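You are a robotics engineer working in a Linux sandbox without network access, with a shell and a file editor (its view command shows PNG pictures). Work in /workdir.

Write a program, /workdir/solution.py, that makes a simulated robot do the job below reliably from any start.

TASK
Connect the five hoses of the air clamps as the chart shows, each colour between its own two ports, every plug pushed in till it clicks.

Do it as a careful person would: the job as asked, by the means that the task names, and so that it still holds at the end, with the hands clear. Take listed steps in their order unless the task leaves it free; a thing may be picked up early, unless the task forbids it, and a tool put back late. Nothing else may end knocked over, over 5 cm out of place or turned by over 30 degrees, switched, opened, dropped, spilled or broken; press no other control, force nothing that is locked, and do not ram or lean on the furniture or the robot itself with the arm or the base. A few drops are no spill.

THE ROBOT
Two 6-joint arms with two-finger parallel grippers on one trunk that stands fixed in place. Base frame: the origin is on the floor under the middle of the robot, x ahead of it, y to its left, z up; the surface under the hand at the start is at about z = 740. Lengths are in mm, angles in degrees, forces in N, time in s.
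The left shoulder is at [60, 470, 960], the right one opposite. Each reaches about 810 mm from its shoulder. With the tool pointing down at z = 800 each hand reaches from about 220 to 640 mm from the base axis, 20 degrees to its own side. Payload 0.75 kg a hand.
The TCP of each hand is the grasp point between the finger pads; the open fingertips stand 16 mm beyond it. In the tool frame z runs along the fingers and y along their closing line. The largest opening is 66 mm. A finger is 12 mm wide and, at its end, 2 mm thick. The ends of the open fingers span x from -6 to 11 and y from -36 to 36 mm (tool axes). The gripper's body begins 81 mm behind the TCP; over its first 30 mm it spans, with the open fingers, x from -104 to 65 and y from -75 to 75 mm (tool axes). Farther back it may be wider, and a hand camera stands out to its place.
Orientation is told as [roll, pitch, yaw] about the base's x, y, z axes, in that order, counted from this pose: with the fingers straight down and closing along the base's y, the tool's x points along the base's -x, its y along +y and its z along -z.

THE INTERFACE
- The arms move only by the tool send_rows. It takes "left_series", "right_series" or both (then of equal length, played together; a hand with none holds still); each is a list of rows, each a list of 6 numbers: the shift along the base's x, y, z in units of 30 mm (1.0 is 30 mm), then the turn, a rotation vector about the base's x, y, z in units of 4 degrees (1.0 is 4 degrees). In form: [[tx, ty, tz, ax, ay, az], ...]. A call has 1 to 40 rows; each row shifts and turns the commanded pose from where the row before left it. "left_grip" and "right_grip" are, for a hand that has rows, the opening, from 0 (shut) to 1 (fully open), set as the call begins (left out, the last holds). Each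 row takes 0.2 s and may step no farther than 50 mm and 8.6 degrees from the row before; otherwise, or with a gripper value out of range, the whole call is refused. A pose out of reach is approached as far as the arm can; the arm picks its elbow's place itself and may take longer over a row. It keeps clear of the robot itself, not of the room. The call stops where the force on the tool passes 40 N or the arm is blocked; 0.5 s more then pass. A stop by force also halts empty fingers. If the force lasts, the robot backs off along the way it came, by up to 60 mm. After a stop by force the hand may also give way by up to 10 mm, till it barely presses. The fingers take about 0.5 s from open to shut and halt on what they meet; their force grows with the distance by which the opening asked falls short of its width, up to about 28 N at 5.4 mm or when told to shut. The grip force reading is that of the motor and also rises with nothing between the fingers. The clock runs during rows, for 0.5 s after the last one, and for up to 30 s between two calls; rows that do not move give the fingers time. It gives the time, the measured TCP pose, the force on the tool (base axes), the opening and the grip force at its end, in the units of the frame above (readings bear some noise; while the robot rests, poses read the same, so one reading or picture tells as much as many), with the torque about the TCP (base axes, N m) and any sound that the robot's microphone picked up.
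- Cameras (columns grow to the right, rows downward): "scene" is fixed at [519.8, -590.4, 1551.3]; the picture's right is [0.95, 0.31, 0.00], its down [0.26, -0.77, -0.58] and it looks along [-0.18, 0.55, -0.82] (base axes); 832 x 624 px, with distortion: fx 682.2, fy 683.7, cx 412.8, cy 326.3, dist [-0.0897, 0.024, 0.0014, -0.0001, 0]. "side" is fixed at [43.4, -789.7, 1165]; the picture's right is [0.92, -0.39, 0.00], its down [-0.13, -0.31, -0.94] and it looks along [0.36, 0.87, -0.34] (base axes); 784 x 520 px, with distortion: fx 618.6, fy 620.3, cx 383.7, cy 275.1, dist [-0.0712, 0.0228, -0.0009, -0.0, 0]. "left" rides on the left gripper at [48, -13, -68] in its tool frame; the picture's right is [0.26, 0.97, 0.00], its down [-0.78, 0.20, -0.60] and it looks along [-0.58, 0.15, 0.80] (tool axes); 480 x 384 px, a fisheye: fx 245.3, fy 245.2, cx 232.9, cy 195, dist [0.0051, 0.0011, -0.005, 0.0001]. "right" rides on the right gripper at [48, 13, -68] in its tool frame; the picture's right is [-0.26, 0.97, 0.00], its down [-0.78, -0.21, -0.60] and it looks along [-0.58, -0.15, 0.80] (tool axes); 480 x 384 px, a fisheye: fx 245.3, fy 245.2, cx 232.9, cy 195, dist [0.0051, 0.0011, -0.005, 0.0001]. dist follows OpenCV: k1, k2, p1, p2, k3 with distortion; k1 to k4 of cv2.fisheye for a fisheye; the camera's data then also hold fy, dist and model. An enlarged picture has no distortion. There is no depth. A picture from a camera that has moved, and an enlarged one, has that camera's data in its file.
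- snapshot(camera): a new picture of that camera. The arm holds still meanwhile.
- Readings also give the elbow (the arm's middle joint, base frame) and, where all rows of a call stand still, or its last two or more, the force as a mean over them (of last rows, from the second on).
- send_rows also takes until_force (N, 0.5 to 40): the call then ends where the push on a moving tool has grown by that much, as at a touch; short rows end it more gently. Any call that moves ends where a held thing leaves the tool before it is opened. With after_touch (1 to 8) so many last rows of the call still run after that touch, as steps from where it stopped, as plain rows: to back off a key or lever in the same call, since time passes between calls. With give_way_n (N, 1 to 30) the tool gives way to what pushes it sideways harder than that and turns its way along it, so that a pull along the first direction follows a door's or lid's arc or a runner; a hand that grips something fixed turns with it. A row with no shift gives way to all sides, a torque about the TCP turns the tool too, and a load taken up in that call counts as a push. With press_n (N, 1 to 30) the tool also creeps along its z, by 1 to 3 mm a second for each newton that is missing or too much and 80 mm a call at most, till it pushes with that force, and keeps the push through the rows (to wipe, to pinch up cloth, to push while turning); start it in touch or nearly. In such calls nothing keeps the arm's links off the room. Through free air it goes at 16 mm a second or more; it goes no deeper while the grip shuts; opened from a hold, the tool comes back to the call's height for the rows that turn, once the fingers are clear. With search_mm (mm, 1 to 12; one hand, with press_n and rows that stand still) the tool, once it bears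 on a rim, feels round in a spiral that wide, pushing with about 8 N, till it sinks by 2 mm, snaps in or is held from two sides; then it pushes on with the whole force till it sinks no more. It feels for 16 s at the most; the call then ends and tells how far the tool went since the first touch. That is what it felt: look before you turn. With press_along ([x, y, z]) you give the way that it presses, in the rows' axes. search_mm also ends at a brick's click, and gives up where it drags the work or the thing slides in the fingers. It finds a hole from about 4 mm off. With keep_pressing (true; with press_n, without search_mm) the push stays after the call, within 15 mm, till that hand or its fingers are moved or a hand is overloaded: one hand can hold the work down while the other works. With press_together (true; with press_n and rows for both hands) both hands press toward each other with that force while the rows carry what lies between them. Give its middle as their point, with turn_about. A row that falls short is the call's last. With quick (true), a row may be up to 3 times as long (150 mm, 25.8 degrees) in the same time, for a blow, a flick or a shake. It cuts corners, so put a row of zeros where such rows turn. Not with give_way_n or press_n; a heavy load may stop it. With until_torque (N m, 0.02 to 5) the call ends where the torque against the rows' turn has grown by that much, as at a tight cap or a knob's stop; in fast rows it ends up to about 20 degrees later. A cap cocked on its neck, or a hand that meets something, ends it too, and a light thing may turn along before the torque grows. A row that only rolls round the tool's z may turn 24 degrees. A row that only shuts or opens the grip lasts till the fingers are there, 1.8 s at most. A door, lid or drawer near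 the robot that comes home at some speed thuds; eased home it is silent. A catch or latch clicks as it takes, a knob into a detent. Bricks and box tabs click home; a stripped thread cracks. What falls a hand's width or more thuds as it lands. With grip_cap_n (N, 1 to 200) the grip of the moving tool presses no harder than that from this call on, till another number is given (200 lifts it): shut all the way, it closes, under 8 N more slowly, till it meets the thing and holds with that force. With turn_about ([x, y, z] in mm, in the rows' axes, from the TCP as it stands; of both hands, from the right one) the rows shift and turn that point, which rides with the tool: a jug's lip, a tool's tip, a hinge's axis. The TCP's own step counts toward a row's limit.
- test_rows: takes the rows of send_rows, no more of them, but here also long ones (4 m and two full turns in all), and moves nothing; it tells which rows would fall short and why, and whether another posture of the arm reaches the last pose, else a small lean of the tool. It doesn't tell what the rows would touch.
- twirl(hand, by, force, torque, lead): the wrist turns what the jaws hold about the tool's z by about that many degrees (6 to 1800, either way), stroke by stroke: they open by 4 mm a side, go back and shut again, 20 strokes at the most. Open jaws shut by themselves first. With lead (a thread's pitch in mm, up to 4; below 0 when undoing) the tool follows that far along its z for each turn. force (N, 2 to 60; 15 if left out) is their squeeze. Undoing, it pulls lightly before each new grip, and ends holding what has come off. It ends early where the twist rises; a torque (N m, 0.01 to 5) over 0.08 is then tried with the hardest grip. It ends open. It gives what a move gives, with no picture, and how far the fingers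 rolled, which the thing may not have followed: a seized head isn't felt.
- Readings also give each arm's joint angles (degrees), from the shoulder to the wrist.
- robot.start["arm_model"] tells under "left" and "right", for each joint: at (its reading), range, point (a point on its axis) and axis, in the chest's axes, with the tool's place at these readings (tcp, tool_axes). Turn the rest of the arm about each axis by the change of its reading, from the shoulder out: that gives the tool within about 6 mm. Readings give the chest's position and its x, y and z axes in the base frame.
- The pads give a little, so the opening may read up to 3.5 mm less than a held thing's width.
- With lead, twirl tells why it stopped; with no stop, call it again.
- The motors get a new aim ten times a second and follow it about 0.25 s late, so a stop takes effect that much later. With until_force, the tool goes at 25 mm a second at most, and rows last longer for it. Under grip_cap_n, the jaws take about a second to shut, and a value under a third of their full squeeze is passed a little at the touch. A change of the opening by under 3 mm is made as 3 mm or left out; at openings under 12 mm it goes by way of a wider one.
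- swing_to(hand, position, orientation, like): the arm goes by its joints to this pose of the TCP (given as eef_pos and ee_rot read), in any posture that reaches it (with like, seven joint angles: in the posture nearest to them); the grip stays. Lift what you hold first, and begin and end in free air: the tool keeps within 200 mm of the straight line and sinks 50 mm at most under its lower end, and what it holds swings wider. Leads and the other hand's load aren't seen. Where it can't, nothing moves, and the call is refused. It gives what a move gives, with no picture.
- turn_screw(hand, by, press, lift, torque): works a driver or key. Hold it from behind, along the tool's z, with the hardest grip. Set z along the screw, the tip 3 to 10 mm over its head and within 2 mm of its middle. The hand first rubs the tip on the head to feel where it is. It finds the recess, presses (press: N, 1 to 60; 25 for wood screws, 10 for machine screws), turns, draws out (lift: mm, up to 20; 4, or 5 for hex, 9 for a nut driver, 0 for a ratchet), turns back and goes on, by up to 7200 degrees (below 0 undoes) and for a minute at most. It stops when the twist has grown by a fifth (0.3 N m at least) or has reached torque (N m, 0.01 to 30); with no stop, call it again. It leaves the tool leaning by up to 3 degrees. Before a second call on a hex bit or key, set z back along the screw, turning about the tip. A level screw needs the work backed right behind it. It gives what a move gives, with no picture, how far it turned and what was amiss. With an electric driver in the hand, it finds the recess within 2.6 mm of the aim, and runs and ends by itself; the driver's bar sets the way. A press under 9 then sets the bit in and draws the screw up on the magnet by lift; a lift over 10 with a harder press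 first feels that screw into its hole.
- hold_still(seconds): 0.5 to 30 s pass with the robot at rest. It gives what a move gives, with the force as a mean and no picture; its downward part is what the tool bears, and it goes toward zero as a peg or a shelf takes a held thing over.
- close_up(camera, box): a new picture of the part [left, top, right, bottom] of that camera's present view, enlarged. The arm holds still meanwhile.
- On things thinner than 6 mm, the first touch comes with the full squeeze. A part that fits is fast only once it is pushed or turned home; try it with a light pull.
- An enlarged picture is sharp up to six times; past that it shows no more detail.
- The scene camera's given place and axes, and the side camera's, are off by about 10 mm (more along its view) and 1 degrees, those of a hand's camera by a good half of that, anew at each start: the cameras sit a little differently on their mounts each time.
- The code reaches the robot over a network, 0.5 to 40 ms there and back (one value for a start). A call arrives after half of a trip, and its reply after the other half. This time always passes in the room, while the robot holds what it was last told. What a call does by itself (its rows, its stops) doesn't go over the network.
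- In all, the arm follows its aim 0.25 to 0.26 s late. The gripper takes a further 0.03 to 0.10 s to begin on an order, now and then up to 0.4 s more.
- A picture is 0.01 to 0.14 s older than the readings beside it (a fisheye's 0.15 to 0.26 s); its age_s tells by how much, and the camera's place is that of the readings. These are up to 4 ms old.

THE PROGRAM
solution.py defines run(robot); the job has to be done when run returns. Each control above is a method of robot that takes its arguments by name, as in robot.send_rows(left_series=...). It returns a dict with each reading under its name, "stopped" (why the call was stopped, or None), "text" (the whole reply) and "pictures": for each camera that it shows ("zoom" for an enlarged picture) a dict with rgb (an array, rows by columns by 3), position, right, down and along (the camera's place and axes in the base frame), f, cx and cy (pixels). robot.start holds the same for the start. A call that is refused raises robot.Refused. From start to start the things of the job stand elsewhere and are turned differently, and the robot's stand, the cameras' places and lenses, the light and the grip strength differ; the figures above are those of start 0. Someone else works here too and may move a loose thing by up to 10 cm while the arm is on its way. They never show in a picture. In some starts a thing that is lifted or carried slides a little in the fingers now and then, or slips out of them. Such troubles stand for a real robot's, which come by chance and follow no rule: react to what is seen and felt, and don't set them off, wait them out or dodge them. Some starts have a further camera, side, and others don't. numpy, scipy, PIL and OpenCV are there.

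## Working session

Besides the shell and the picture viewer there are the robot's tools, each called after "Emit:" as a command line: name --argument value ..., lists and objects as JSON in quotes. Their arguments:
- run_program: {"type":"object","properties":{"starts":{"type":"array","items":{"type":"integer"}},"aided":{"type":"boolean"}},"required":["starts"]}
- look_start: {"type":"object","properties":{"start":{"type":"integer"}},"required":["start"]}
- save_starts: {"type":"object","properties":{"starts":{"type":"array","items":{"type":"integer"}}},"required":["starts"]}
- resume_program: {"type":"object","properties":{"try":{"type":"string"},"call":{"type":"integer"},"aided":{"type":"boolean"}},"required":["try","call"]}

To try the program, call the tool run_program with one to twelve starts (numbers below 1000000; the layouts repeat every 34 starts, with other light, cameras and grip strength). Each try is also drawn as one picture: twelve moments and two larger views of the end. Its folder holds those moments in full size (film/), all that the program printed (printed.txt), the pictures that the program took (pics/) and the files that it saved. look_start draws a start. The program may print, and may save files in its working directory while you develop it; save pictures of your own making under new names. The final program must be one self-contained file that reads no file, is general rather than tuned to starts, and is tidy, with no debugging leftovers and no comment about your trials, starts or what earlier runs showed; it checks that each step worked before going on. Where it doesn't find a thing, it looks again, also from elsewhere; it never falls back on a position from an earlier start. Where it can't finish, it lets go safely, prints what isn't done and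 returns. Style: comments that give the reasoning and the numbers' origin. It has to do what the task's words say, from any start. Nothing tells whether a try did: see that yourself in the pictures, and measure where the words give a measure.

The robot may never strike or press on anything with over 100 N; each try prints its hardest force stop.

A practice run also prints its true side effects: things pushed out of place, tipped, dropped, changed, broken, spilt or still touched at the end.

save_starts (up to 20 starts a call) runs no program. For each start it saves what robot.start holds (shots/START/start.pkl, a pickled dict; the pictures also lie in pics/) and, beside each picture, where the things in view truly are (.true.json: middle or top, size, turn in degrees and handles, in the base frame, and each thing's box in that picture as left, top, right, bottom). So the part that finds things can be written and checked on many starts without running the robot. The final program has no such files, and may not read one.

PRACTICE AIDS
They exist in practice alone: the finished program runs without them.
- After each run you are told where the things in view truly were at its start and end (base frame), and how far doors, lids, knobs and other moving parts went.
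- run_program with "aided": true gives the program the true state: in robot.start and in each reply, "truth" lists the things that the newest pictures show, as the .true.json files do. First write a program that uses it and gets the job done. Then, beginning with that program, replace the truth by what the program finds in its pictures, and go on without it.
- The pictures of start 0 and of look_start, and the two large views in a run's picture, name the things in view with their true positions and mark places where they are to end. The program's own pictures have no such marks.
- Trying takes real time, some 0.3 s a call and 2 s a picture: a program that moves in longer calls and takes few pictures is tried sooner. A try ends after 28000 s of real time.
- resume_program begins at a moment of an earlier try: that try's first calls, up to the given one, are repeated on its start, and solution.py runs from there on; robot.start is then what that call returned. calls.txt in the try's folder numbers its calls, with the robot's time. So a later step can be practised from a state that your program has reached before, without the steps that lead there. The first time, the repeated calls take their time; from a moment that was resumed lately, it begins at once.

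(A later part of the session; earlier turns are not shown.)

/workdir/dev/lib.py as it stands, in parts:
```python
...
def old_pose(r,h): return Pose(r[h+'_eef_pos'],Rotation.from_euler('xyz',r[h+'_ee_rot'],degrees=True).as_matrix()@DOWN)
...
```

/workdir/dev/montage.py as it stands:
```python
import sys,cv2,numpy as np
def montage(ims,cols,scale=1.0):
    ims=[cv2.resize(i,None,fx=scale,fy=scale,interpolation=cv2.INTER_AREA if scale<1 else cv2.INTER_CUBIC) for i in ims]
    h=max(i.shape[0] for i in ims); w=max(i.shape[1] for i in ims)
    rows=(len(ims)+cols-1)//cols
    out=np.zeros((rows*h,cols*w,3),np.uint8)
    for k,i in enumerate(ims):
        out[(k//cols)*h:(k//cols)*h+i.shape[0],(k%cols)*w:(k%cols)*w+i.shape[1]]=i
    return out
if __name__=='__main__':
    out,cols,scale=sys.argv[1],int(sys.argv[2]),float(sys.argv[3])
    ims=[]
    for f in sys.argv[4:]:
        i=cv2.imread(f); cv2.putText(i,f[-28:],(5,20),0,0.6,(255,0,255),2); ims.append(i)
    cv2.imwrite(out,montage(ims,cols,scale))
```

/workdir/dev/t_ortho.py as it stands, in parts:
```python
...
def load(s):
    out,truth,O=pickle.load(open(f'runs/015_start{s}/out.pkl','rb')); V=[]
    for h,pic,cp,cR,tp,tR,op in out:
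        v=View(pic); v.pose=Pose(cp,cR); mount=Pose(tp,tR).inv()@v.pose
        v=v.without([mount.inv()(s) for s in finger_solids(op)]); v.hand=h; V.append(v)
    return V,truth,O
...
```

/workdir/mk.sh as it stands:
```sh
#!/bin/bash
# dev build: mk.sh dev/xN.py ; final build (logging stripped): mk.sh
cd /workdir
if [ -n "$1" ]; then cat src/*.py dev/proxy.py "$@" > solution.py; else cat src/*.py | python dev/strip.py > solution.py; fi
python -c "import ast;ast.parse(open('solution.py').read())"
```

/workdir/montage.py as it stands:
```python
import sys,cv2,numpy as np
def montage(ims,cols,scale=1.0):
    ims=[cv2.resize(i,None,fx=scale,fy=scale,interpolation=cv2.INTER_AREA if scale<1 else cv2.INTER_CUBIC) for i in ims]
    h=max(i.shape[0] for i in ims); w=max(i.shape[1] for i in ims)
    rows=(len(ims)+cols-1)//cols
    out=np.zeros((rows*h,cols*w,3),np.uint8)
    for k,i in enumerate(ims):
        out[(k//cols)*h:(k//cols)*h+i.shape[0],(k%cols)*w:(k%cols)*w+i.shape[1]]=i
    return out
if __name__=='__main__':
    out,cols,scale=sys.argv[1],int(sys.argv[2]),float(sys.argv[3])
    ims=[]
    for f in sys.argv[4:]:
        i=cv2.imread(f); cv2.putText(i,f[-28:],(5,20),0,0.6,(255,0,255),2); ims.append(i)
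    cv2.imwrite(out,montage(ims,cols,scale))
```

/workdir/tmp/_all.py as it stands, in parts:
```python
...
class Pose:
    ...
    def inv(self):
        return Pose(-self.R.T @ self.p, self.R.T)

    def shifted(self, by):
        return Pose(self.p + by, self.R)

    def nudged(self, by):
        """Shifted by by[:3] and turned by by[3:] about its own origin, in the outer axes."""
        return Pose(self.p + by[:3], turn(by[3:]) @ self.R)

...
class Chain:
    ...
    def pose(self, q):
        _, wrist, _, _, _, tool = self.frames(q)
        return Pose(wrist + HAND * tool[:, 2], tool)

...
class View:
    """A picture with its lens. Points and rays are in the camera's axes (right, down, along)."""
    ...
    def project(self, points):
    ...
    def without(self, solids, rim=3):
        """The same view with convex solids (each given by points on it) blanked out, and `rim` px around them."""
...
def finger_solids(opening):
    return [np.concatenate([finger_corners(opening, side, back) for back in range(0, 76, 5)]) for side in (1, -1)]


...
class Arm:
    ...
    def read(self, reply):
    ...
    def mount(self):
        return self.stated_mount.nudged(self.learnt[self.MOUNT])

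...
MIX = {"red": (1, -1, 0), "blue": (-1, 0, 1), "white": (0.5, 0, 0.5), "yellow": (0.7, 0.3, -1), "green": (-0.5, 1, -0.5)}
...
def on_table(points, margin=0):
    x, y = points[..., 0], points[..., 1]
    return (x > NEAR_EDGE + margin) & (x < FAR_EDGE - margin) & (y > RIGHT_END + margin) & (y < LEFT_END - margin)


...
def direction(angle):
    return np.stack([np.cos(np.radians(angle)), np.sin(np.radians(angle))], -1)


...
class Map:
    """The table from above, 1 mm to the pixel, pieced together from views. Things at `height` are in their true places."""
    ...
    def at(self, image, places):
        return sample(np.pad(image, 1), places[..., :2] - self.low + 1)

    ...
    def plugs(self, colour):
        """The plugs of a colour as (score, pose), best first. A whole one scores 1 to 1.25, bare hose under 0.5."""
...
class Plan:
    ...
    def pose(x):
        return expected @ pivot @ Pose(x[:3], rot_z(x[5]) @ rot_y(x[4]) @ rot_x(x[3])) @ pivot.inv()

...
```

```bash
cd /workdir && cat src/j_hands.py
```

```text
# ------------------------------------------------------- taking and plugging in

def hover(arm, colour, tool, opening):
    """Goes over the tool's pose and gives a close map of what lies there."""
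    arm.move(tool.shifted(150 * UP), tool.shifted(70 * UP), grip=opening)
    return Map([arm.past_fingers(arm.look())], tool.p[:2] - 90, tool.p[:2] + 90)


def close_on(arm, tool, force):
    """Corrects its place while still 6 mm up, where no hose can be under the fingertips, then sinks and shuts."""
    arm.move(tool.shifted(25 * UP))
    arm.move(tool.shifted(6 * UP), step=8)
    arm.settle(tool.shifted(6 * UP), tries=2)
    arm.move(tool, step=4)
    say("   at", arm.tool.minus(tool))
    arm.grip(0, 6, grip_cap_n=force)
    say("   opening", arm.opening)


def holds_plug(arm):
    """A plug's body reads 14 mm across its flats and 16 across its corners."""
    return 12.5 < arm.opening < 17.5


def holds_hose(arm):
    return 2 < arm.opening < 8


def let_go(arm):
    """Opens a little and draws the fingers out upward."""
    arm.grip(STRADDLE)
    arm.locate_command()
    tool = arm.tool
    arm.move(tool.shifted(-25 * tool.R[:, 2]), tool.shifted(-40 * tool.R[:, 2] + [-15, 0, 70]), step=20, still=0)


def crowding(near, others, spot):
    """How much another hose is in the fingers' way at a spot on a plug, 1 if it lies on it or right along it.
    One that is tucked in beside the plug would be pinched with it, and the opening would not show that."""
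    across = np.arange(-12, 12.1)
    lines = near.at(others, spot(lattice(np.arange(-8, 8.1, 2), across, [0]))).reshape(-1, len(across)).mean(0)
    return max(lines[np.abs(across) > HEX_RADIUS + 1].max(), 2.5 * lines.mean())


def take_plug(plan, colour, boxes):
    """Grips the plug where a close look shows it, on a part that nothing lies across. Gives its pose in the hand."""
    arm = plan.arm
    near = hover(arm, colour, tool_on(plan.spot, plan.pitch, plan.lean, STRADDLE), STRADDLE)
    # Seen from behind, as here, a plug appears 2.5 mm too far forward.
    plug = next((plug @ Pose([-2.5, 0, 0]) for _, plug in near.plugs(colour)
                 if np.linalg.norm(plug([-20, 0, 0]) - plan.spot.p) < 20 and plug.R[:, 0] @ plan.spot.R[:, 0] > 0.9), None)
    if plug is None:
        raise Trouble(f"the {colour} plug is not where it was seen")
    others = near.others(colour)
    cover, along = min((crowding(near, others, plug @ Pose([along, 0, 0])) + abs(along + 18) / 80, along)
                       for along in (-18, -22, -14, -26, -10))
    say("   hover", (plan.spot.inv() @ plug).p, "cover %.2f" % cover, along)
    tool = tool_on(plug @ Pose([along, 0, 0]), plan.pitch, plan.lean, 2 * HEX_RADIUS)
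    if cover > 0.7 or not np.isfinite(strain(arm, tool, STRADDLE, boxes, 1)):
        raise NoRoom(f"there is no room for the fingers at the {colour} plug")
    close_on(arm, tool, 200)
    if not holds_plug(arm):
        raise Trouble(f"the fingers missed the {colour} plug")
    held = arm.tool.inv() @ plug
    # Closing has centred the plug and squared it to the pads.
    return Pose(held.p * [1, 0, 1], nearest_rotation(held.R * [[1, 0, 1], [0, 1, 0], [1, 0, 1]]))


def take_hose(plan, colour):
    """Pinches the hose where a close look shows it; 14 N hold it without crushing it."""
    arm = plan.arm
    near = hover(arm, colour, tool_on(plan.spot, plan.pitch, plan.lean, HOSE_STRADDLE), HOSE_STRADDLE)
    across = np.arange(-14, 14.1, 0.5)
    share = cv2.GaussianBlur(near.shares[colour], (0, 0), 2)
    profile = near.at(share, plan.spot(lattice([-6, 0, 6], across, [0]))).reshape(3, -1).mean(0)
    say("   hover hose", across[profile.argmax()], "%.2f" % profile.max())
    if profile.max() < 0.4:
        raise Trouble(f"the {colour} hose is not where it was seen")
    spot = plan.spot @ Pose([0, across[profile.argmax()], 0])
    close_on(arm, tool_on(spot, plan.pitch, plan.lean, 2 * HOSE_RADIUS).shifted(-UP), 14)
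    if not holds_hose(arm):
        raise Trouble(f"the fingers missed the {colour} hose")


def carry(arm, route, holds):
    """Follows a route stage by stage. Where the hose catches, the soft arm falls behind long before the pull
    does harm; then it goes back the way it came."""
    for k, stage in enumerate(route[1:]):
        stopped = arm.move(stage, step=28, still=0)["stopped"]
        lag = np.linalg.norm(arm.tool.p - stage.p)
        say("   stage lag %.1f" % lag, arm.force, arm.opening, stopped)
        if not holds(arm):
            raise Trouble("the hose slipped from the fingers")
        if stopped or lag > 14:
            arm.move(*route[k::-1], step=20)
            raise Trouble("the hose caught on something")


def fit_held(arm, view, colour, expected):
    """The plug's pose in the tool's frame, sought near the expected one; None if it is not there.
    The pads fix it sideways, but it can slide and pivot between them."""
    camera, pivot = arm.mount.inv(), Pose([expected.inv()(PINCH)[0], 0, 0])

    def pose(x):
        return expected @ pivot @ Pose(x[:3], rot_z(x[5]) @ rot_y(x[4]) @ rot_x(x[3])) @ pivot.inv()

    def edges(x):
        outline = plug_outline(pose(x).inv()(arm.mount.p), colour)
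        points = pose(x)(outline.points)
        sight = points + np.linspace(0, 0.7, 30)[:, None, None] * (arm.mount.p - points)
        back = TIP_Z - sight[..., 2]
        in_finger = ((back > 0) & (sight[..., 0] > TIP_FRONT - 0.36 * back - 0.7) & (sight[..., 0] < TIP_BACK + 0.2 * back + 0.7)
                     & (np.abs(sight[..., 1]) > arm.opening / 2 + 0.1 * back - 0.5))
        return outline[~in_finger.any(0)]

    shifts = lattice(np.arange(-10, 10.1), [0], np.arange(-6, 6.1, 0.5))
    best = -1, None
    for roll, pitch in lattice(np.arange(-30, 30, 6), np.arange(-16, 17, 4)):
        x = np.array([0, 0, 0, roll, pitch, 0.0])
        scores = placement_scores(view, edges(x), camera @ pose(x), shifts @ (camera @ expected).R.T, 2)
        if scores.max() > best[0]:
            best = scores.max(), np.r_[shifts[scores.argmax()], x[3:]]
    fit = fit_edges(view, edges, lambda x: camera @ pose(x), best[1], np.r_[0, 0, 0, best[1][3], 0, 0],
                    np.diag(np.array([5, 0.5, 3, 20, 8, 1.5])**-2.0), (5, 3, 2, 2))
    say("   held", "%.2f" % best[0], fit.x, "%.2f" % fit.met.mean(), arm.opening)
    # A true fit meets half of the edges or more. The farther from the expected pose, the more proof is asked.
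    return pose(fit.x * [1, 1, 1, 0, 1, 1]) if fit.met.mean() > 0.35 + 0.02 * np.linalg.norm(fit.x[:3]) else None


def take_aim(arm, colour, held):
    """With the plug before its port, sees just where the rail is and how the plug sits in the hand (None if askew)."""
    view = arm.look((130, 100, 350, 300))
    held = fit_held(arm, view, colour, held)
    if held is not None:
        hidden = [arm.mount.inv()(held(plug_solid()))]
        if not arm.sight_rail(arm.past_fingers(view).without(hidden)):
            arm.sight_rail(arm.past_fingers(arm.look()).without(hidden))
            say("   sight False", "False")
    return held


def push_home(arm, held, mouth, roll):
    """Pushes the plug into the mouth, ever harder, until it clicks. True if the tip is in the port.
    In the port the tip is 8 mm deep at 8 N; on the rim it reads 3 mm at the most, and if it reads
    deeper than the nipple is long, it has gone past the barrel or slid in the fingers."""
    tip, clicks, too_deep = held(TIP), arm.clicks, NIPPLE + 4

    def aim(depth):
        return tool_for(held, mouth + depth * FORWARD, 0, roll)

    force, depth = 0, arm.tool(tip)[0]
    while force <= 24 and depth < too_deep and arm.clicks == clicks and holds_plug(arm):
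        reply = arm.press(aim(min(depth + 4, NIPPLE)), tip, force * FORWARD, FORWARD)
        gain, depth = arm.tool(tip)[0] - depth, arm.tool(tip)[0]
        say("   push", force, arm.tool(tip) - mouth, brief(reply, arm.hand))
        if reply["stopped"] or gain < 1.5 and force >= 8 and depth < 5.5:
            break
        if gain < 1.5:
            force += 4 if force < 16 else 2
    if 5.5 < depth < too_deep and arm.clicks == clicks and holds_plug(arm):
        # Friction counts toward the arm's force limit, which may stop a slow push short; a brisk one gets farther.
        arm.press(aim(NIPPLE), tip, 30 * FORWARD, FORWARD, 2)
        say("   shove", arm.tool(tip) - mouth, brief(arm.robot.last, arm.hand))
    arm.press(arm.tool, tip, 0 * FORWARD, 0 * FORWARD, 4)
    arm.locate_command()
    say("   RESULT", arm.hand, mouth, "force", force, "clicked", arm.clicks > clicks)
    return arm.clicks > clicks or 5.5 < depth < too_deep


def plug_in(arm, colour, held, port, roll, boxes):
    """Tries the port's middle twice, then a little to each side. False if the plug is still in the hand and outside.
    One that is in but has not clicked is wedged there, and is not pulled back."""
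    for aside, up in ((0, 0), (0, 0), (0, 1.5), (0, -1.5), (1.5, 0), (-1.5, 0)):
        arm.move(tool_for(held, (-22, port, 0), 0, roll), step=10)
        if not holds_plug(arm):
            return True
        held = take_aim(arm, colour, held)
        if held is None:
            return False
        cost, roll = best_roll(arm, held, port, boxes)
        if not np.isfinite(cost):      # the plug has slid so far that the fingers would meet the rail
            return False
        mouth = np.array([0, port + aside, up])
        for depth in (-13, -7, -3):
            arm.move(tool_for(held, mouth + depth * FORWARD, 0, roll), step=5)
        say("   near", arm.tool(held(TIP)) - mouth)
        if push_home(arm, held, mouth, roll):
            return True
    return False
```

```bash
cd /workdir && cat src/k_job.py; cat dev/strip.py dev/x9.py dev/proxy.py
```

```text
# ------------------------------------------------------------------ the job

class Job:
    def __init__(self, robot):
        self.arms = [Arm(robot, hand) for hand in ("right", "left")]
        self.ends = {}            # each colour's ports (their y), in the order of work: from left to right
        self.filled = set()       # the ports that hold a plug,
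        self.clicked = set()      # those where it was heard to click,
        self.home = set()         # and those where it was then seen to be all the way in
        self.tried = []           # colour and place of earlier grips, which are shunned if they have to be done again
        self.table, self.surveys = None, 0

    def tries_at(self, colour, spot):
        return sum(name == colour and np.linalg.norm(place - spot.p) < 15 for name, place in self.tried)

    def earlier_ports(self, colour):
        """The ports of the hoses that are connected before this one."""
        return [port for ports in self.ends.values() if ports[0] > self.ends[colour][0] for port in ports]

    def left_limit(self, colour, end):
        """How far left a plug may lie when it is taken up. Each finished loop lies on the loose hoses,
        and a plug carried back over a loop that its hose runs under would hook the two together.
        The table lets a right plug be drawn no farther than leaves the left one at y = -25."""
        own, other = self.ends[colour]
        legs = [port for port in self.earlier_ports(colour) if port > own]
        return LEFT_END if end or other in self.filled or not legs else max(min(legs) - 25, -25)

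    def place_cost(self, colour, end, y):
        """A left plug is best laid before its own port, and no plug where another hose will hang over it."""
        beside = np.abs(y[:, None] - np.array(self.earlier_ports(colour))).min(1, initial=np.inf)
        return (((y - self.ends[colour][end]) / (300 if end else 120)) ** 2 + 3 * ramp(beside, 40, 20)
                + np.maximum(y - self.left_limit(colour, end) + 8, 0) / 6)

    def use(self, arm):
        """Makes room for an arm, which is about to change what lies on the table."""
        self.table = None
        for other in self.arms:
            if other is not arm:
                park(other)

    def survey(self):
        """Each hand looks down on the near and the far part of its half of the table, each time from a little
        elsewhere. The hand that is nearer the middle goes first, to make room for the other."""
        self.surveys += 1
        aside, views = (0, 30, -30)[self.surveys % 3], []
        for arm in sorted(self.arms, key=lambda arm: arm.side * arm.tool.p[1]):
            for x, y, pitch in ((-200, 160, -8), (-100, 280, 8)):
                arm.move(viewpoint(arm, (x, arm.side * (y + aside), TABLE), 360, tool_axes(0, pitch), 9),
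                         step=45, grip=66.1, still=1)
                views.append(arm.past_fingers(arm.look()))
        return Map(views)

    def drag(self, hose, end):
        colour, boxes = hose.colour, obstacles(self.filled)
        plan = plan_drag(self.arms, self.table, hose, end, boxes, lambda y: self.place_cost(colour, end, y),
                         lambda spot: 4 * self.tries_at(colour, spot))
        if plan is None:
            raise Trouble(f"the {colour} hose cannot be reached")
        arm = plan.arm
        say("DRAG", colour, end, arm.hand, "plug" if plan.by_plug else "hose", plan.spot.p[:2], "->", plan.goal.p[:2],
            "lean", plan.lean, plan.roll, "cost %.1f" % plan.cost)
        self.use(arm)
        self.tried.append((colour, plan.spot.p))
        try:
            if plan.by_plug:
                take_plug(plan, colour, boxes)
            else:
                take_hose(plan, colour)
            carry(arm, route_over_table(arm.tool, plan.spot, plan.goal, plan.roll, 40 if plan.by_plug else 25),
                  holds_plug if plan.by_plug else holds_hose)
        finally:
            let_go(arm)

    def connect(self, plan, colour, end):
        arm, port, boxes, table = plan.arm, self.ends[colour][end], obstacles(self.filled), self.table
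        say("CONNECT", colour, port, arm.hand, plan.spot.p[:2], round(heading(plan.spot)), "pitch", plan.pitch, "lean", plan.lean,
            "cost %.1f" % plan.cost)
        self.use(arm)
        self.tried.append((colour, plan.spot.p))
        try:
            held = take_plug(plan, colour, boxes)
            _, roll = best_roll(arm, held, port, boxes)
            route = route_to_port(held, arm.tool, end, port, roll)
            carry(arm, route, holds_plug)
            clicks = arm.clicks
            if not plug_in(arm, colour, held, port, roll, boxes):
                # A plug that lay on another hose sits askew in the fingers, so it goes back to a clear place.
                shift = clear_shift(arm, table, colour, route[0], boxes)
                arm.move(route[-1], step=15)
                arm.move(*route[:1:-1], route[1].shifted(shift), route[0].shifted(shift), step=25)
                raise Trouble(f"the {colour} plug did not go in")
        finally:
            let_go(arm)
        if arm.clicks > clicks:
            self.filled.add(port)
            self.clicked.add(port)
        else:
            self.secure([port])

    def work_on(self, colour, end, only_lay_out=False):
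        """Connects one end, or just lays its plug where it can be taken up later, off the rail. Every attempt
        begins with a new survey, so whatever has slipped or been moved is found where it now lies."""
        port = self.ends[colour][end]
        for _ in range(4 if only_lay_out else 10):
            if port in self.filled:
                return
            try:
                self.table = self.table or self.survey()
                hose = Hose(self.table, colour, self.ends[colour], self.filled)
                plug = hose.plugs[end]
                watch(self, self.table, hose, end)
                x, y = hose.line[-end] if plug is None else plug([-14, 0, 0])[:2]
                in_place = y < self.left_limit(colour, end) + 20
                if only_lay_out and in_place and x < -45:
                    return
                plan = None
                if not only_lay_out and in_place and plug is not None and self.tries_at(colour, plug @ Pose([-18, 0, 0])) < 2:
                    plan = plan_connection(self.arms, plug, end, port, obstacles(self.filled))
                if plan:
                    self.connect(plan, colour, end)
                else:
                    self.drag(hose, end)
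            except Trouble as trouble:
                self.table = None
                if isinstance(trouble, NoRoom):      # counts as two tries, which rules that grip out
                    self.tried.append(self.tried[-1])
                print(f"Looking again: {trouble}.")
                say("TROUBLE", trouble)

    def gaps(self, ports):
        """Looks down on neighbouring ports and tells by how much each one's plug is short of home.
        What does not seem home gets a second look from elsewhere."""
        gaps = dict.fromkeys(ports, np.inf)
        for distance, yaw in ((190, 0), (170, 15)):
            arm, pose = max(((arm, viewpoint(arm, (-15, np.mean(ports), 0), distance, tool_axes(-arm.side * yaw, pitch), 12))
                             for arm in self.arms for pitch in (20, 30)), key=lambda option: option[0].ease(option[1]))
            self.use(arm)
            arm.move(pose, grip=66.1)
            view = arm.past_fingers(arm.look())
            arm.sight_rail(view)
            gaps = {port: min(gaps[port], gap_in_port(view, colour, port))
                    for colour, own in self.ends.items() for port in own if port in ports}
            say("GAPS", arm.hand, gaps)
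            if max(gaps.values()) <= HOME:
                break
        return gaps

    def push_again(self, port, gap, rank):
        """Takes a new grip on a plug that is in its port and pushes it home, with the best arm or the next best."""
        held, boxes = tool_on(lying((-18, 0), 0, 0), 20, 0, STRADDLE).inv(), obstacles(self.filled - {port})
        options = sorted(((cost + leverage_cost(arm, port), roll, arm) for arm in self.arms
                          for cost, roll in [best_roll(arm, held, port, boxes)] if cost < 50), key=lambda option: option[0])
        if not options:
            return
        _, roll, arm = options[rank % len(options)]
        say("AGAIN", port, arm.hand, roll)
        self.use(arm)
        tool, clicks = tool_for(held, (NIPPLE - gap, port, 0), 0, roll), arm.clicks
        arm.move(tool.shifted([-40, 0, 120]), tool.shifted([-10, 0, 50]), grip=STRADDLE)
        arm.sight_rail(arm.past_fingers(arm.look()))
        try:
            close_on(arm, tool, 200)
            push_home(arm, held, np.array([0, port, 0]), roll)
        finally:
            let_go(arm)
        if arm.clicks > clicks:
            self.clicked.add(port)

    def secure(self, ports):
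        """Sees what these ports hold, and pushes a plug that has not clicked or has come loose until it is home."""
        for attempt in range(5):
            gaps = self.gaps(ports)
            empty = {port for port in ports if gaps[port] == np.inf}
            self.filled = (self.filled | set(ports)) - empty
            self.clicked -= empty
            self.home = (self.home - set(ports)) | {port for port in ports if port in self.clicked and gaps[port] <= HOME}
            loose = set(ports) - empty - self.home
            if not loose or attempt == 4:
                return
            for port in loose:
                self.push_again(port, gaps[port], attempt // 2)

    def do(self):
        for arm in self.arms:
            self.use(arm)
            calibrate(arm)
        self.ends = read_chart(self.arms[::-1])
        say("CHART", self.ends)
        # Hoses are easiest to shift before any loop lies on them. The first one is taken up straight away.
        for colour in list(self.ends)[:0:-1]:
            self.work_on(colour, 0, only_lay_out=True)
        ports = list(PORTS.values())
        for _ in range(4):
            for colour, (left, _) in self.ends.items():
                self.work_on(colour, 0)
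                if left in self.filled:
                    self.work_on(colour, 1)
            # A tug on one hose can undo another's connection, so in the end all are checked by sight.
            for pair in zip(ports[::2], ports[1::2]):
                self.secure(pair)
            if len(self.home) == len(ports):
                return


def run(robot):
    job = Job(robot)
    try:
        job.do()
    except (Trouble, robot.Refused) as trouble:
        print(f"Stopped: {trouble}.")
    for arm in job.arms:
        park(arm)
    missing = [name for name, port in PORTS.items() if port not in job.home]
    print(f"Not done: no plug is known to be home in {', '.join(missing)}." if missing else "All five hoses are connected.")
import ast,sys
src=sys.stdin.read(); drop=set()
for n in ast.walk(ast.parse(src)):
    if isinstance(n,ast.Expr) and isinstance(n.value,ast.Call) and getattr(n.value.func,'id','') in ('say','watch'): drop|=set(range(n.lineno,n.end_lineno+1))
sys.stdout.write(''.join(l for k,l in enumerate(src.splitlines(True),1) if k not in drop))
DATA=[]; MAPS=[]
_look=Arm.look
def _logged_look(a,box=None):
    v=_look(a,box); r=a.robot.last
    if len(a.sightings)>=4: DATA.append(dict(hand=a.hand,pic=r['pictures']['zoom' if box else a.hand],cam=(v.pose.p,v.pose.R),tool=(a.tool.p,a.tool.R),opening=a.opening,truth=r.get('truth'),line=LINES[0],O=a.learnt[a.ORIGIN].copy(),box=box))
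    return v
Arm.look=_logged_look
LINES=[0]; _say=say
def say(*a):
    LINES[0]+=1; _say(*a)
def _pix(m,p): return (int(round((m.seen.shape[0]-1-(p[1]-m.low[1])))),int(round((m.seen.shape[1]-1-(p[0]-m.low[0])))))
def watch(job,m,hose,end):
    im=np.ascontiguousarray(np.clip(np.exp(m.logs)*[110,130,100]-10,0,255).astype('u1')[...,::-1].transpose(1,0,2)[::-1,::-1])
    for p in hose.line[::2]: cv2.circle(im,_pix(m,p),1,(0,0,0),-1)
    for k,q in enumerate(hose.plugs):
        if q is not None: cv2.arrowedLine(im,_pix(m,q([-32,0,0])),_pix(m,q([14,0,0])),(255,0,255) if k==end else (0,0,0),1,cv2.LINE_AA)
    cv2.putText(im,f'{len(MAPS)} {hose.colour} {end}',(5,270),0,.9,(255,255,255),2); MAPS.append(im)
    say('MAP',len(MAPS)-1,hose.colour,end,[None if q is None else q.p[:2].round().tolist() for q in hose.plugs],'calls',len(job.arms[0].robot.log))
def experiment(robot):
    t=time.time()
    try: _run(robot)
    finally:
        print('maps',len(MAPS),'real %.0f'%(time.time()-t))
        pickle.dump(DATA,open('data.pkl','wb')); robot.log=[l for l in robot.log if l[0]=='send_rows']
        for k,im in enumerate(MAPS): cv2.imwrite(f'map{k:02d}.jpg',im)


# ======== development only ========
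import pickle, time, traceback, os
np.set_printoptions(precision=2,suppress=True,linewidth=200)
class Proxy:
    def __init__(s,robot):
        s._r=robot; s.start=robot.start; s.Refused=robot.Refused; s.log=[('start',{},robot.start)]; s.last=robot.start; s.truth=robot.start.get('truth')
    def __getattr__(s,name):
        f=getattr(s._r,name)
        def call(**kw):
            r=f(**kw); s.log.append((name,kw,r)); s.last=r
            if r.get('truth'): s.truth=r['truth']
            return r
        return call
    def save(s):
        pickle.dump(s.log,open('log.pkl','wb'))
_run=run
def run(robot):
    p=Proxy(robot)
    try: experiment(p)
    except Exception: print(traceback.format_exc())
    finally: p.save()
_LOG=open('dev.txt','w')
def say(*a):
    print(*a,file=_LOG,flush=True)
def brief(r,h):
    out=f"F{np.array(r[h+'_wrist_force'])} M{np.array(r[h+'_moment'])} o{r[h+'_opening']}"
    for l in r['text'].split('\n'):
        if not l.startswith(('t:','left','right','chest')): out+=' ## '+l
    return out
def true_origin(robot):
    c=[t for t in robot.start['truth'] if t['name']=='hose chart'][0]['centre']; return np.array([c[0]-190,c[1],780.])
def true_plugs(things,origin,colour):
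    hose=[t for t in things if t['name']==colour+' air hose'][0]; out=[]
    for t in things:
        if t['name']==colour+' hose plug':
            c=np.array(t['centre']); e=min(map(np.array,hose['corners']),key=lambda e:np.linalg.norm(e-c)); d=unit(c-e); 
            out.append(Pose(c+14*d-origin+[0,0,.5],rot_z(np.degrees(np.arctan2(d[1],d[0])))))
    return sorted(out,key=lambda p:p.p[1])
```

```bash
cd /workdir && ls shots | wc -l && ls shots | tr '\n' ' ' && cat dev/lib.py | head -40 && python - <<'E'
import json
t=json.load(open('shots/5000/pics/000_left.true.json'))
print(t.keys())
for x in t['things'][:30]: print({k:(v if k!='corners' else '..') for k,v in x.items()})
E
```

```text
54
0 1 10 11 12 13 14 15 16 17 18 19 2 20 21 22 23 24 25 26 27 28 29 3 30 31 32 33 4 5 5000 5001 5002 5003 5004 5005 5006 5007 5008 5009 5010 5011 5012 5013 5014 5015 5016 5017 5018 5019 6 7 8 9 import sys,pickle,glob,os
sys.path.insert(0,'/workdir/dev')
from montage import montage
src=''.join(open(f).read() for f in sorted(glob.glob('/workdir/src/*.py')))
open('/workdir/tmp/_all.py','w').write(src)
exec(compile(src,'/workdir/tmp/_all.py','exec'))
np.set_printoptions(precision=2,suppress=True,linewidth=200)
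def draw_fit(view,fit,pose,scale=2,gamma=0.7,im=None):
    if im is None: im=cv2.resize((255*(view.rgb[...,::-1]/255.)**gamma).astype('u1'),None,fx=scale,fy=scale,interpolation=cv2.INTER_CUBIC)
    if len(fit.edges):
        at,n=fit.edges.drawn(view,pose)
        for a,m in zip(at,fit.met):
            if abs(a).max()<3000: cv2.circle(im,tuple(int(v) for v in np.round(((a+.5)*scale-.5)*16)),24,(0,255,0) if m else (255,0,255),-1,cv2.LINE_AA,4)
    return im
def old_pose(r,h): return Pose(r[h+'_eef_pos'],Rotation.from_euler('xyz',r[h+'_ee_rot'],degrees=True).as_matrix()@DOWN)
def scatter(x,y,c=None,size=(330,260),title=''):
    im=np.full((size[1],size[0],3),255,'u1'); x=np.asarray(x,float);y=np.asarray(y,float)
    fx=lambda v:((v-x.min())/(np.ptp(x)+1e-9)*(size[0]-30)+15); fy=lambda v:(size[1]-20-(v-y.min())/(np.ptp(y)+1e-9)*(size[1]-40))
    cv2.line(im,(int(fx(0)),0),(int(fx(0)),size[1]),(200,200,200)); cv2.line(im,(0,int(fy(0))),(size[0],int(fy(0))),(200,200,200))
    c=np.zeros(len(x)) if c is None else (np.asarray(c,float)-np.min(c))/(np.ptp(c)+1e-9)
    for a,b,k in zip(fx(x),fy(y),c): cv2.circle(im,(int(a),int(b)),2,(int(255*(1-k)),0,int(255*k)),-1)
    cv2.putText(im,f'{title} x {x.min():.1f}..{x.max():.1f} y {y.min():.1f}..{y.max():.1f}',(3,12),0,.42,(0,0,0))
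    return im
def as_view(d,mask=True):
    v=View(d['pic']); v.pose=Pose(*d['cam']); v.tool=Pose(*d['tool']); v.mount=v.tool.inv()@v.pose; v.hand=d['hand']
    return v.without([v.mount.inv()(s) for s in finger_solids(d['opening'])]) if mask else v
def quick_ortho(V,step=1.5,z=TABLE+4,x=(50,-310),y=(580,-640)):
    xs=np.arange(x[0],x[1],-step); ys=np.arange(y[0],y[1],-step)
    P=np.stack(np.broadcast_arrays(xs[:,None],ys[None,:],z),-1); out=np.zeros(P.shape,'u1'); best=np.full(P.shape[:2],1e9)
    for v in V:
        c=v.pose.inv()(P); d=np.linalg.norm(c,axis=-1); ok=v.sees(c)&(d<best); out[ok]=sample(v.rgb,v.project(c))[ok]; best[ok]=d[ok]
    return out[...,::-1].copy()
dict_keys(['time_s', 'things'])
{'name': 'green air hose', 'centre': [325.0, -190.0, 744.0], 'corners': '..', 'top_z': 748.0, 'box': [-29, -7, 150, 81]}
{'name': 'green hose plug', 'centre': [283.0, 42.0, 747.0], 'size': [15.0, 17.0, 56.0], 'yaw': -37.0, 'tilt': 90, 'foot_top_z': [740.0, 755.0], 'box': [142, 4, 187, 23]}
{'name': 'green hose plug', 'centre': [367.0, -422.0, 747.0], 'size': [15.0, 17.0, 56.0], 'yaw': 31.0, 'tilt': 90, 'foot_top_z': [740.0, 755.0]}
{'name': 'red air hose', 'centre': [349.0, 157.0, 744.0], 'corners': '..', 'top_z': 748.0, 'box': [84, 34, 354, 127]}
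{'name': 'red hose plug', 'centre': [369.0, 392.0, 747.0], 'size': [15.0, 17.0, 56.0], 'yaw': -41.0, 'tilt': 90, 'foot_top_z': [740.0, 755.0], 'box': [351, 119, 377, 135]}
{'name': 'red hose plug', 'centre': [329.0, -78.0, 747.0], 'size': [15.0, 17.0, 56.0], 'yaw': -94.0, 'tilt': 90, 'foot_top_z': [740.0, 755.0], 'box': [63, 26, 104, 55]}
{'name': 'yellow air hose', 'centre': [386.0, -92.0, 744.0], 'corners': '..', 'top_z': 748.0, 'box': [-19, 23, 207, 128]}
{'name': 'yellow hose plug', 'centre': [379.0, 144.0, 747.0], 'size': [15.0, 17.0, 56.0], 'yaw': 156.0, 'tilt': 90, 'foot_top_z': [740.0, 755.0], 'box': [203, 82, 242, 98]}
{'name': 'yellow hose plug', 'centre': [392.0, -328.0, 747.0], 'size': [15.0, 17.0, 56.0], 'yaw': 154.0, 'tilt': 90, 'foot_top_z': [740.0, 755.0], 'box': [-25, 66, -2, 91]}
{'name': 'blue air hose', 'centre': [465.0, 99.0, 744.0], 'corners': '..', 'top_z': 748.0, 'box': [65, 111, 306, 162]}
{'name': 'blue hose plug', 'centre': [453.0, 335.0, 747.0], 'size': [15.0, 17.0, 56.0], 'yaw': 46.0, 'tilt': 90, 'foot_top_z': [740.0, 755.0], 'box': [303, 152, 332, 164]}
{'name': 'blue hose plug', 'centre': [476.0, -137.0, 747.0], 'size': [15.0, 17.0, 56.0], 'yaw': 77.0, 'tilt': 90, 'foot_top_z': [740.0, 755.0], 'box': [43, 114, 72, 131]}
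{'name': 'white air hose', 'centre': [440.0, -11.0, 744.0], 'corners': '..', 'top_z': 748.0, 'box': [13, 65, 248, 151]}
{'name': 'white hose plug', 'centre': [434.0, 225.0, 747.0], 'size': [15.0, 17.0, 56.0], 'yaw': 114.0, 'tilt': 90, 'foot_top_z': [740.0, 755.0], 'box': [247, 128, 281, 141]}
{'name': 'white hose plug', 'centre': [432.0, -246.0, 747.0], 'size': [15.0, 17.0, 56.0], 'yaw': 83.0, 'tilt': 90, 'foot_top_z': [740.0, 755.0], 'box': [0, 86, 26, 109]}
{'name': 'hose chart', 'centre': [693.0, -35.0, 963.0], 'size': [420.0, 193.0, 265.0], 'yaw': -90.0, 'tilt': 0, 'foot_top_z': [830.0, 1095.0], 'box': [-27, 209, 217, 408]}
```

```bash
cd /workdir && cat > dev/t_light.py <<'E'
from lib import *
import json
from scipy.optimize import least_squares
from multiprocessing import Pool
def one(a):
    s,h=a
    st=pickle.load(open(f'/workdir/shots/{s}/start.pkl','rb'))
    v=View(st['pictures'][h]); T=json.load(open(f'/workdir/shots/{s}/pics/000_{h}.true.json'))['things']
    ch=[t for t in T if t['name']=='hose chart']
    if not ch:
        ch=[t for t in json.load(open(f'/workdir/shots/{s}/pics/000_scene.true.json'))['things'] if t['name']=='hose chart']
    O=np.array([ch[0]['centre'][0]-190,ch[0]['centre'][1],780.])
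    P=[t for t in T if t['name'].endswith('plug') and 'box' in t]
    C=np.array([t['centre'] for t in P])-O; B=np.array([[(t['box'][0]+t['box'][2])/2,(t['box'][1]+t['box'][3])/2] for t in P])
    c0=v.stated.shifted(-O)
    r=least_squares(lambda x:np.r_[(v.project(c0.nudged(x).inv()(C))-B).ravel(),x/[12,12,12,3,3,3]],np.zeros(6),loss='soft_l1')
    v.pose=c0.nudged(r.x)
    tool=old_pose(st,h).shifted(-O); mount=tool.inv()@c0
    v=v.without([mount.inv()(q) for q in finger_solids(66)],14)
    m=Map([v]); out=[]
    ALL=[t for t in json.load(open(f'/workdir/shots/{s}/pics/000_scene.true.json'))['things'] if t['name'].endswith('plug')]+P
    for col in MIX:
        F=m.plugs(col); used=set()
        for t in P:
            if not t['name'].startswith(col): continue
            c=np.array(t['centre'])-O; d=np.linalg.norm(c-v.pose.p)
            ring=c[:2]+45*direction(np.arange(0,360,30))
            ok=m.at(m.seen.astype('f4'),ring).min()>0.9 and d<470 and on_table(c,25) and c[0]<-45
            sc=max([f[0] for f in F if np.linalg.norm(f[1]([-14,0,0])[:2]-c[:2])<22],default=0)
            if ok: out.append((s,h,col,'true',round(float(sc),2),int(d),c[:2].round().tolist()))
        for f in F:
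            if not any(t['name'].startswith(col) and np.linalg.norm(f[1]([-14,0,0])[:2]-(np.array(t['centre'])-O)[:2])<35 for t in ALL): out.append((s,h,col,'false',round(float(f[0]),2),0,f[1].p[:2].round().tolist()))
    return out,(s,h,np.median(v.rgb[v.open>0].reshape(-1,3),0))
if __name__=='__main__':
    S=sorted(int(x) for x in os.listdir('/workdir/shots'))
    with Pool(os.cpu_count()) as p: R=p.map(one,[(s,h) for s in S for h in ('left','right')])
    A=[x for r,_ in R for x in r]
    for col in MIX:
        t=np.array([x[4] for x in A if x[2]==col and x[3]=='true']); f=[x[4] for x in A if x[2]==col and x[3]=='false']
        print(col,len(t),'pct',np.percentile(t,[0,5,25,50]),'false',sorted(f)[::-1][:6])
    for x in sorted([x for x in A if x[3]=='true'],key=lambda x:x[4])[:14]: print(x)
E
cd dev && nproc && time python t_light.py
```

```text
2multiprocessing.pool.RemoteTraceback: 
"""
Traceback (most recent call last):
  File "/workdir/dev/t_light.py", line 12, in one
    O=np.array([ch[0]['centre'][0]-190,ch[0]['centre'][1],780.])
                ~~^^^
IndexError: list index out of range
"""

The above exception was the direct cause of the following exception:

Traceback (most recent call last):
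  File "/workdir/dev/t_light.py", line 36, in <module>
    with Pool(os.cpu_count()) as p: R=p.map(one,[(s,h) for s in S for h in ('left','right')])
                                      ~~~~~^^^^^^^^^^^^^^^^^^^^^^^^^^^^^^^^^^^^^^^^^^^^^^^^^^
IndexError: list index out of range

real	0m42.858s
user	1m20.939s
sys	0m2.331s
```

```bash
cd /workdir/dev && python - <<'E'
s=open('t_light.py').read()
s=s.replace("""        ch=[t for t in json.load(open(f'/workdir/shots/{s}/pics/000_scene.true.json'))['things'] if t['name']=='hose chart']
""","""        ch=[t for f in glob.glob(f'/workdir/shots/{s}/pics/*.true.json') for t in json.load(open(f))['things'] if t['name']=='hose chart']
    if not ch: return [],None
""")
open('t_light.py','w').write(s)
E
time python t_light.py
```

```text
red 81 pct [0.94 1.02 1.09 1.12] false [0.75, 0.73, 0.72, 0.72, 0.72, 0.72]
blue 51 pct [0.92 0.95 1.08 1.12] false [0.72, 0.7, 0.7, 0.7, 0.7, 0.69]
white 31 pct [1.   1.02 1.1  1.17] false [0.74, 0.74, 0.72, 0.72, 0.71, 0.7]
yellow 67 pct [0.87 1.01 1.13 1.18] false [0.76, 0.75, 0.74, 0.72, 0.72, 0.72]
green 81 pct [0.97 1.09 1.19 1.21] false []
(30, 'right', 'yellow', 'true', 0.87, 451, [-130.0, 116.0])
(29, 'left', 'blue', 'true', 0.92, 427, [-78.0, -117.0])
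(28, 'left', 'red', 'true', 0.94, 423, [-81.0, -62.0])
(3, 'left', 'blue', 'true', 0.95, 438, [-188.0, -53.0])
(7, 'left', 'blue', 'true', 0.95, 433, [-107.0, -111.0])
(5001, 'left', 'blue', 'true', 0.95, 401, [-188.0, -53.0])
(23, 'left', 'red', 'true', 0.96, 444, [-98.0, -157.0])
(8, 'left', 'blue', 'true', 0.97, 423, [-67.0, -129.0])
(21, 'left', 'green', 'true', 0.97, 376, [-202.0, 68.0])
(5009, 'left', 'red', 'true', 0.97, 439, [-166.0, -37.0])
(28, 'right', 'red', 'true', 1.0, 429, [-81.0, -62.0])
(5005, 'right', 'yellow', 'true', 1.0, 465, [-123.0, 175.0])
(5006, 'left', 'white', 'true', 1.0, 412, [-98.0, 206.0])
(5012, 'right', 'yellow', 'true', 1.0, 459, [-125.0, 129.0])
real	0m45.618s
user	1m25.331s
sys	0m2.383s
```

```bash
cd /workdir && ./mk.sh && wc solution.py && awk 'length>120' solution.py | wc -l && awk '{ if (length>120) print FILENAME":"FNR": "length }' src/*.py | tr '\n' ' '; python -m pyflakes solution.py 2>&1 | head; python - <<'E'
import ast,collections
t=ast.parse(open('solution.py').read())
src=open('solution.py').read()
import re
# names defined but used once
names=collections.Counter(re.findall(r'[A-Za-z_][A-Za-z_0-9]*',re.sub(r'#.*','',src)))
for n in ast.walk(t):
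    if isinstance(n,(ast.FunctionDef,ast.ClassDef)) and names[n.name]<2 and not n.name.startswith('__'): print('unused def',n.name)
    if isinstance(n,ast.FunctionDef):
        st={x.id for x in ast.walk(n) if isinstance(x,ast.Name) and isinstance(x.ctx,ast.Store)}|{a.arg for a in n.args.args}
        ld={x.id for x in ast.walk(n) if isinstance(x,ast.Name) and isinstance(x.ctx,ast.Load)}
        u=st-ld-{'_','self'}
        if u: print(n.name,u)
for n in t.body:
    if isinstance(n,ast.Assign):
        for x in ast.walk(n.targets[0]):
            if isinstance(x,ast.Name) and names[x.id]<2: print('unused const',x.id)
sa={x.attr for x in ast.walk(t) if isinstance(x,ast.Attribute) and isinstance(x.ctx,ast.Store)}
la={x.attr for x in ast.walk(t) if isinstance(x,ast.Attribute) and isinstance(x.ctx,ast.Load)}
print('attrs never read',sa-la)
E
```

```text
 1599 11057 84208 solution.py
26
src/c_shapes.py:84: 127 src/d_arm.py:117: 128 src/d_arm.py:223: 135 src/d_arm.py:236: 126 src/e_calibrate.py:48: 127 src/e_calibrate.py:56: 123 src/e_calibrate.py:73: 125 src/f_plug.py:11: 121 src/h_table.py:23: 128 src/h_table.py:55: 123 src/h_table.py:67: 124 src/h_table.py:96: 126 src/h_table.py:155: 122 src/h_table.py:163: 127 src/i_handle.py:78: 132 src/i_handle.py:96: 126 src/i_handle.py:116: 130 src/i_handle.py:147: 123 src/i_handle.py:186: 132 src/j_hands.py:53: 123 src/j_hands.py:114: 129 src/k_job.py:78: 130 src/k_job.py:119: 126 src/k_job.py:137: 125 src/k_job.py:154: 124 src/k_job.py:178: 122 src/k_job.py:216: 124 
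python3.13: No module named pyflakes
hover {'colour'}
unused def run
attrs never read {'force', 'edges', 'miss'}
```

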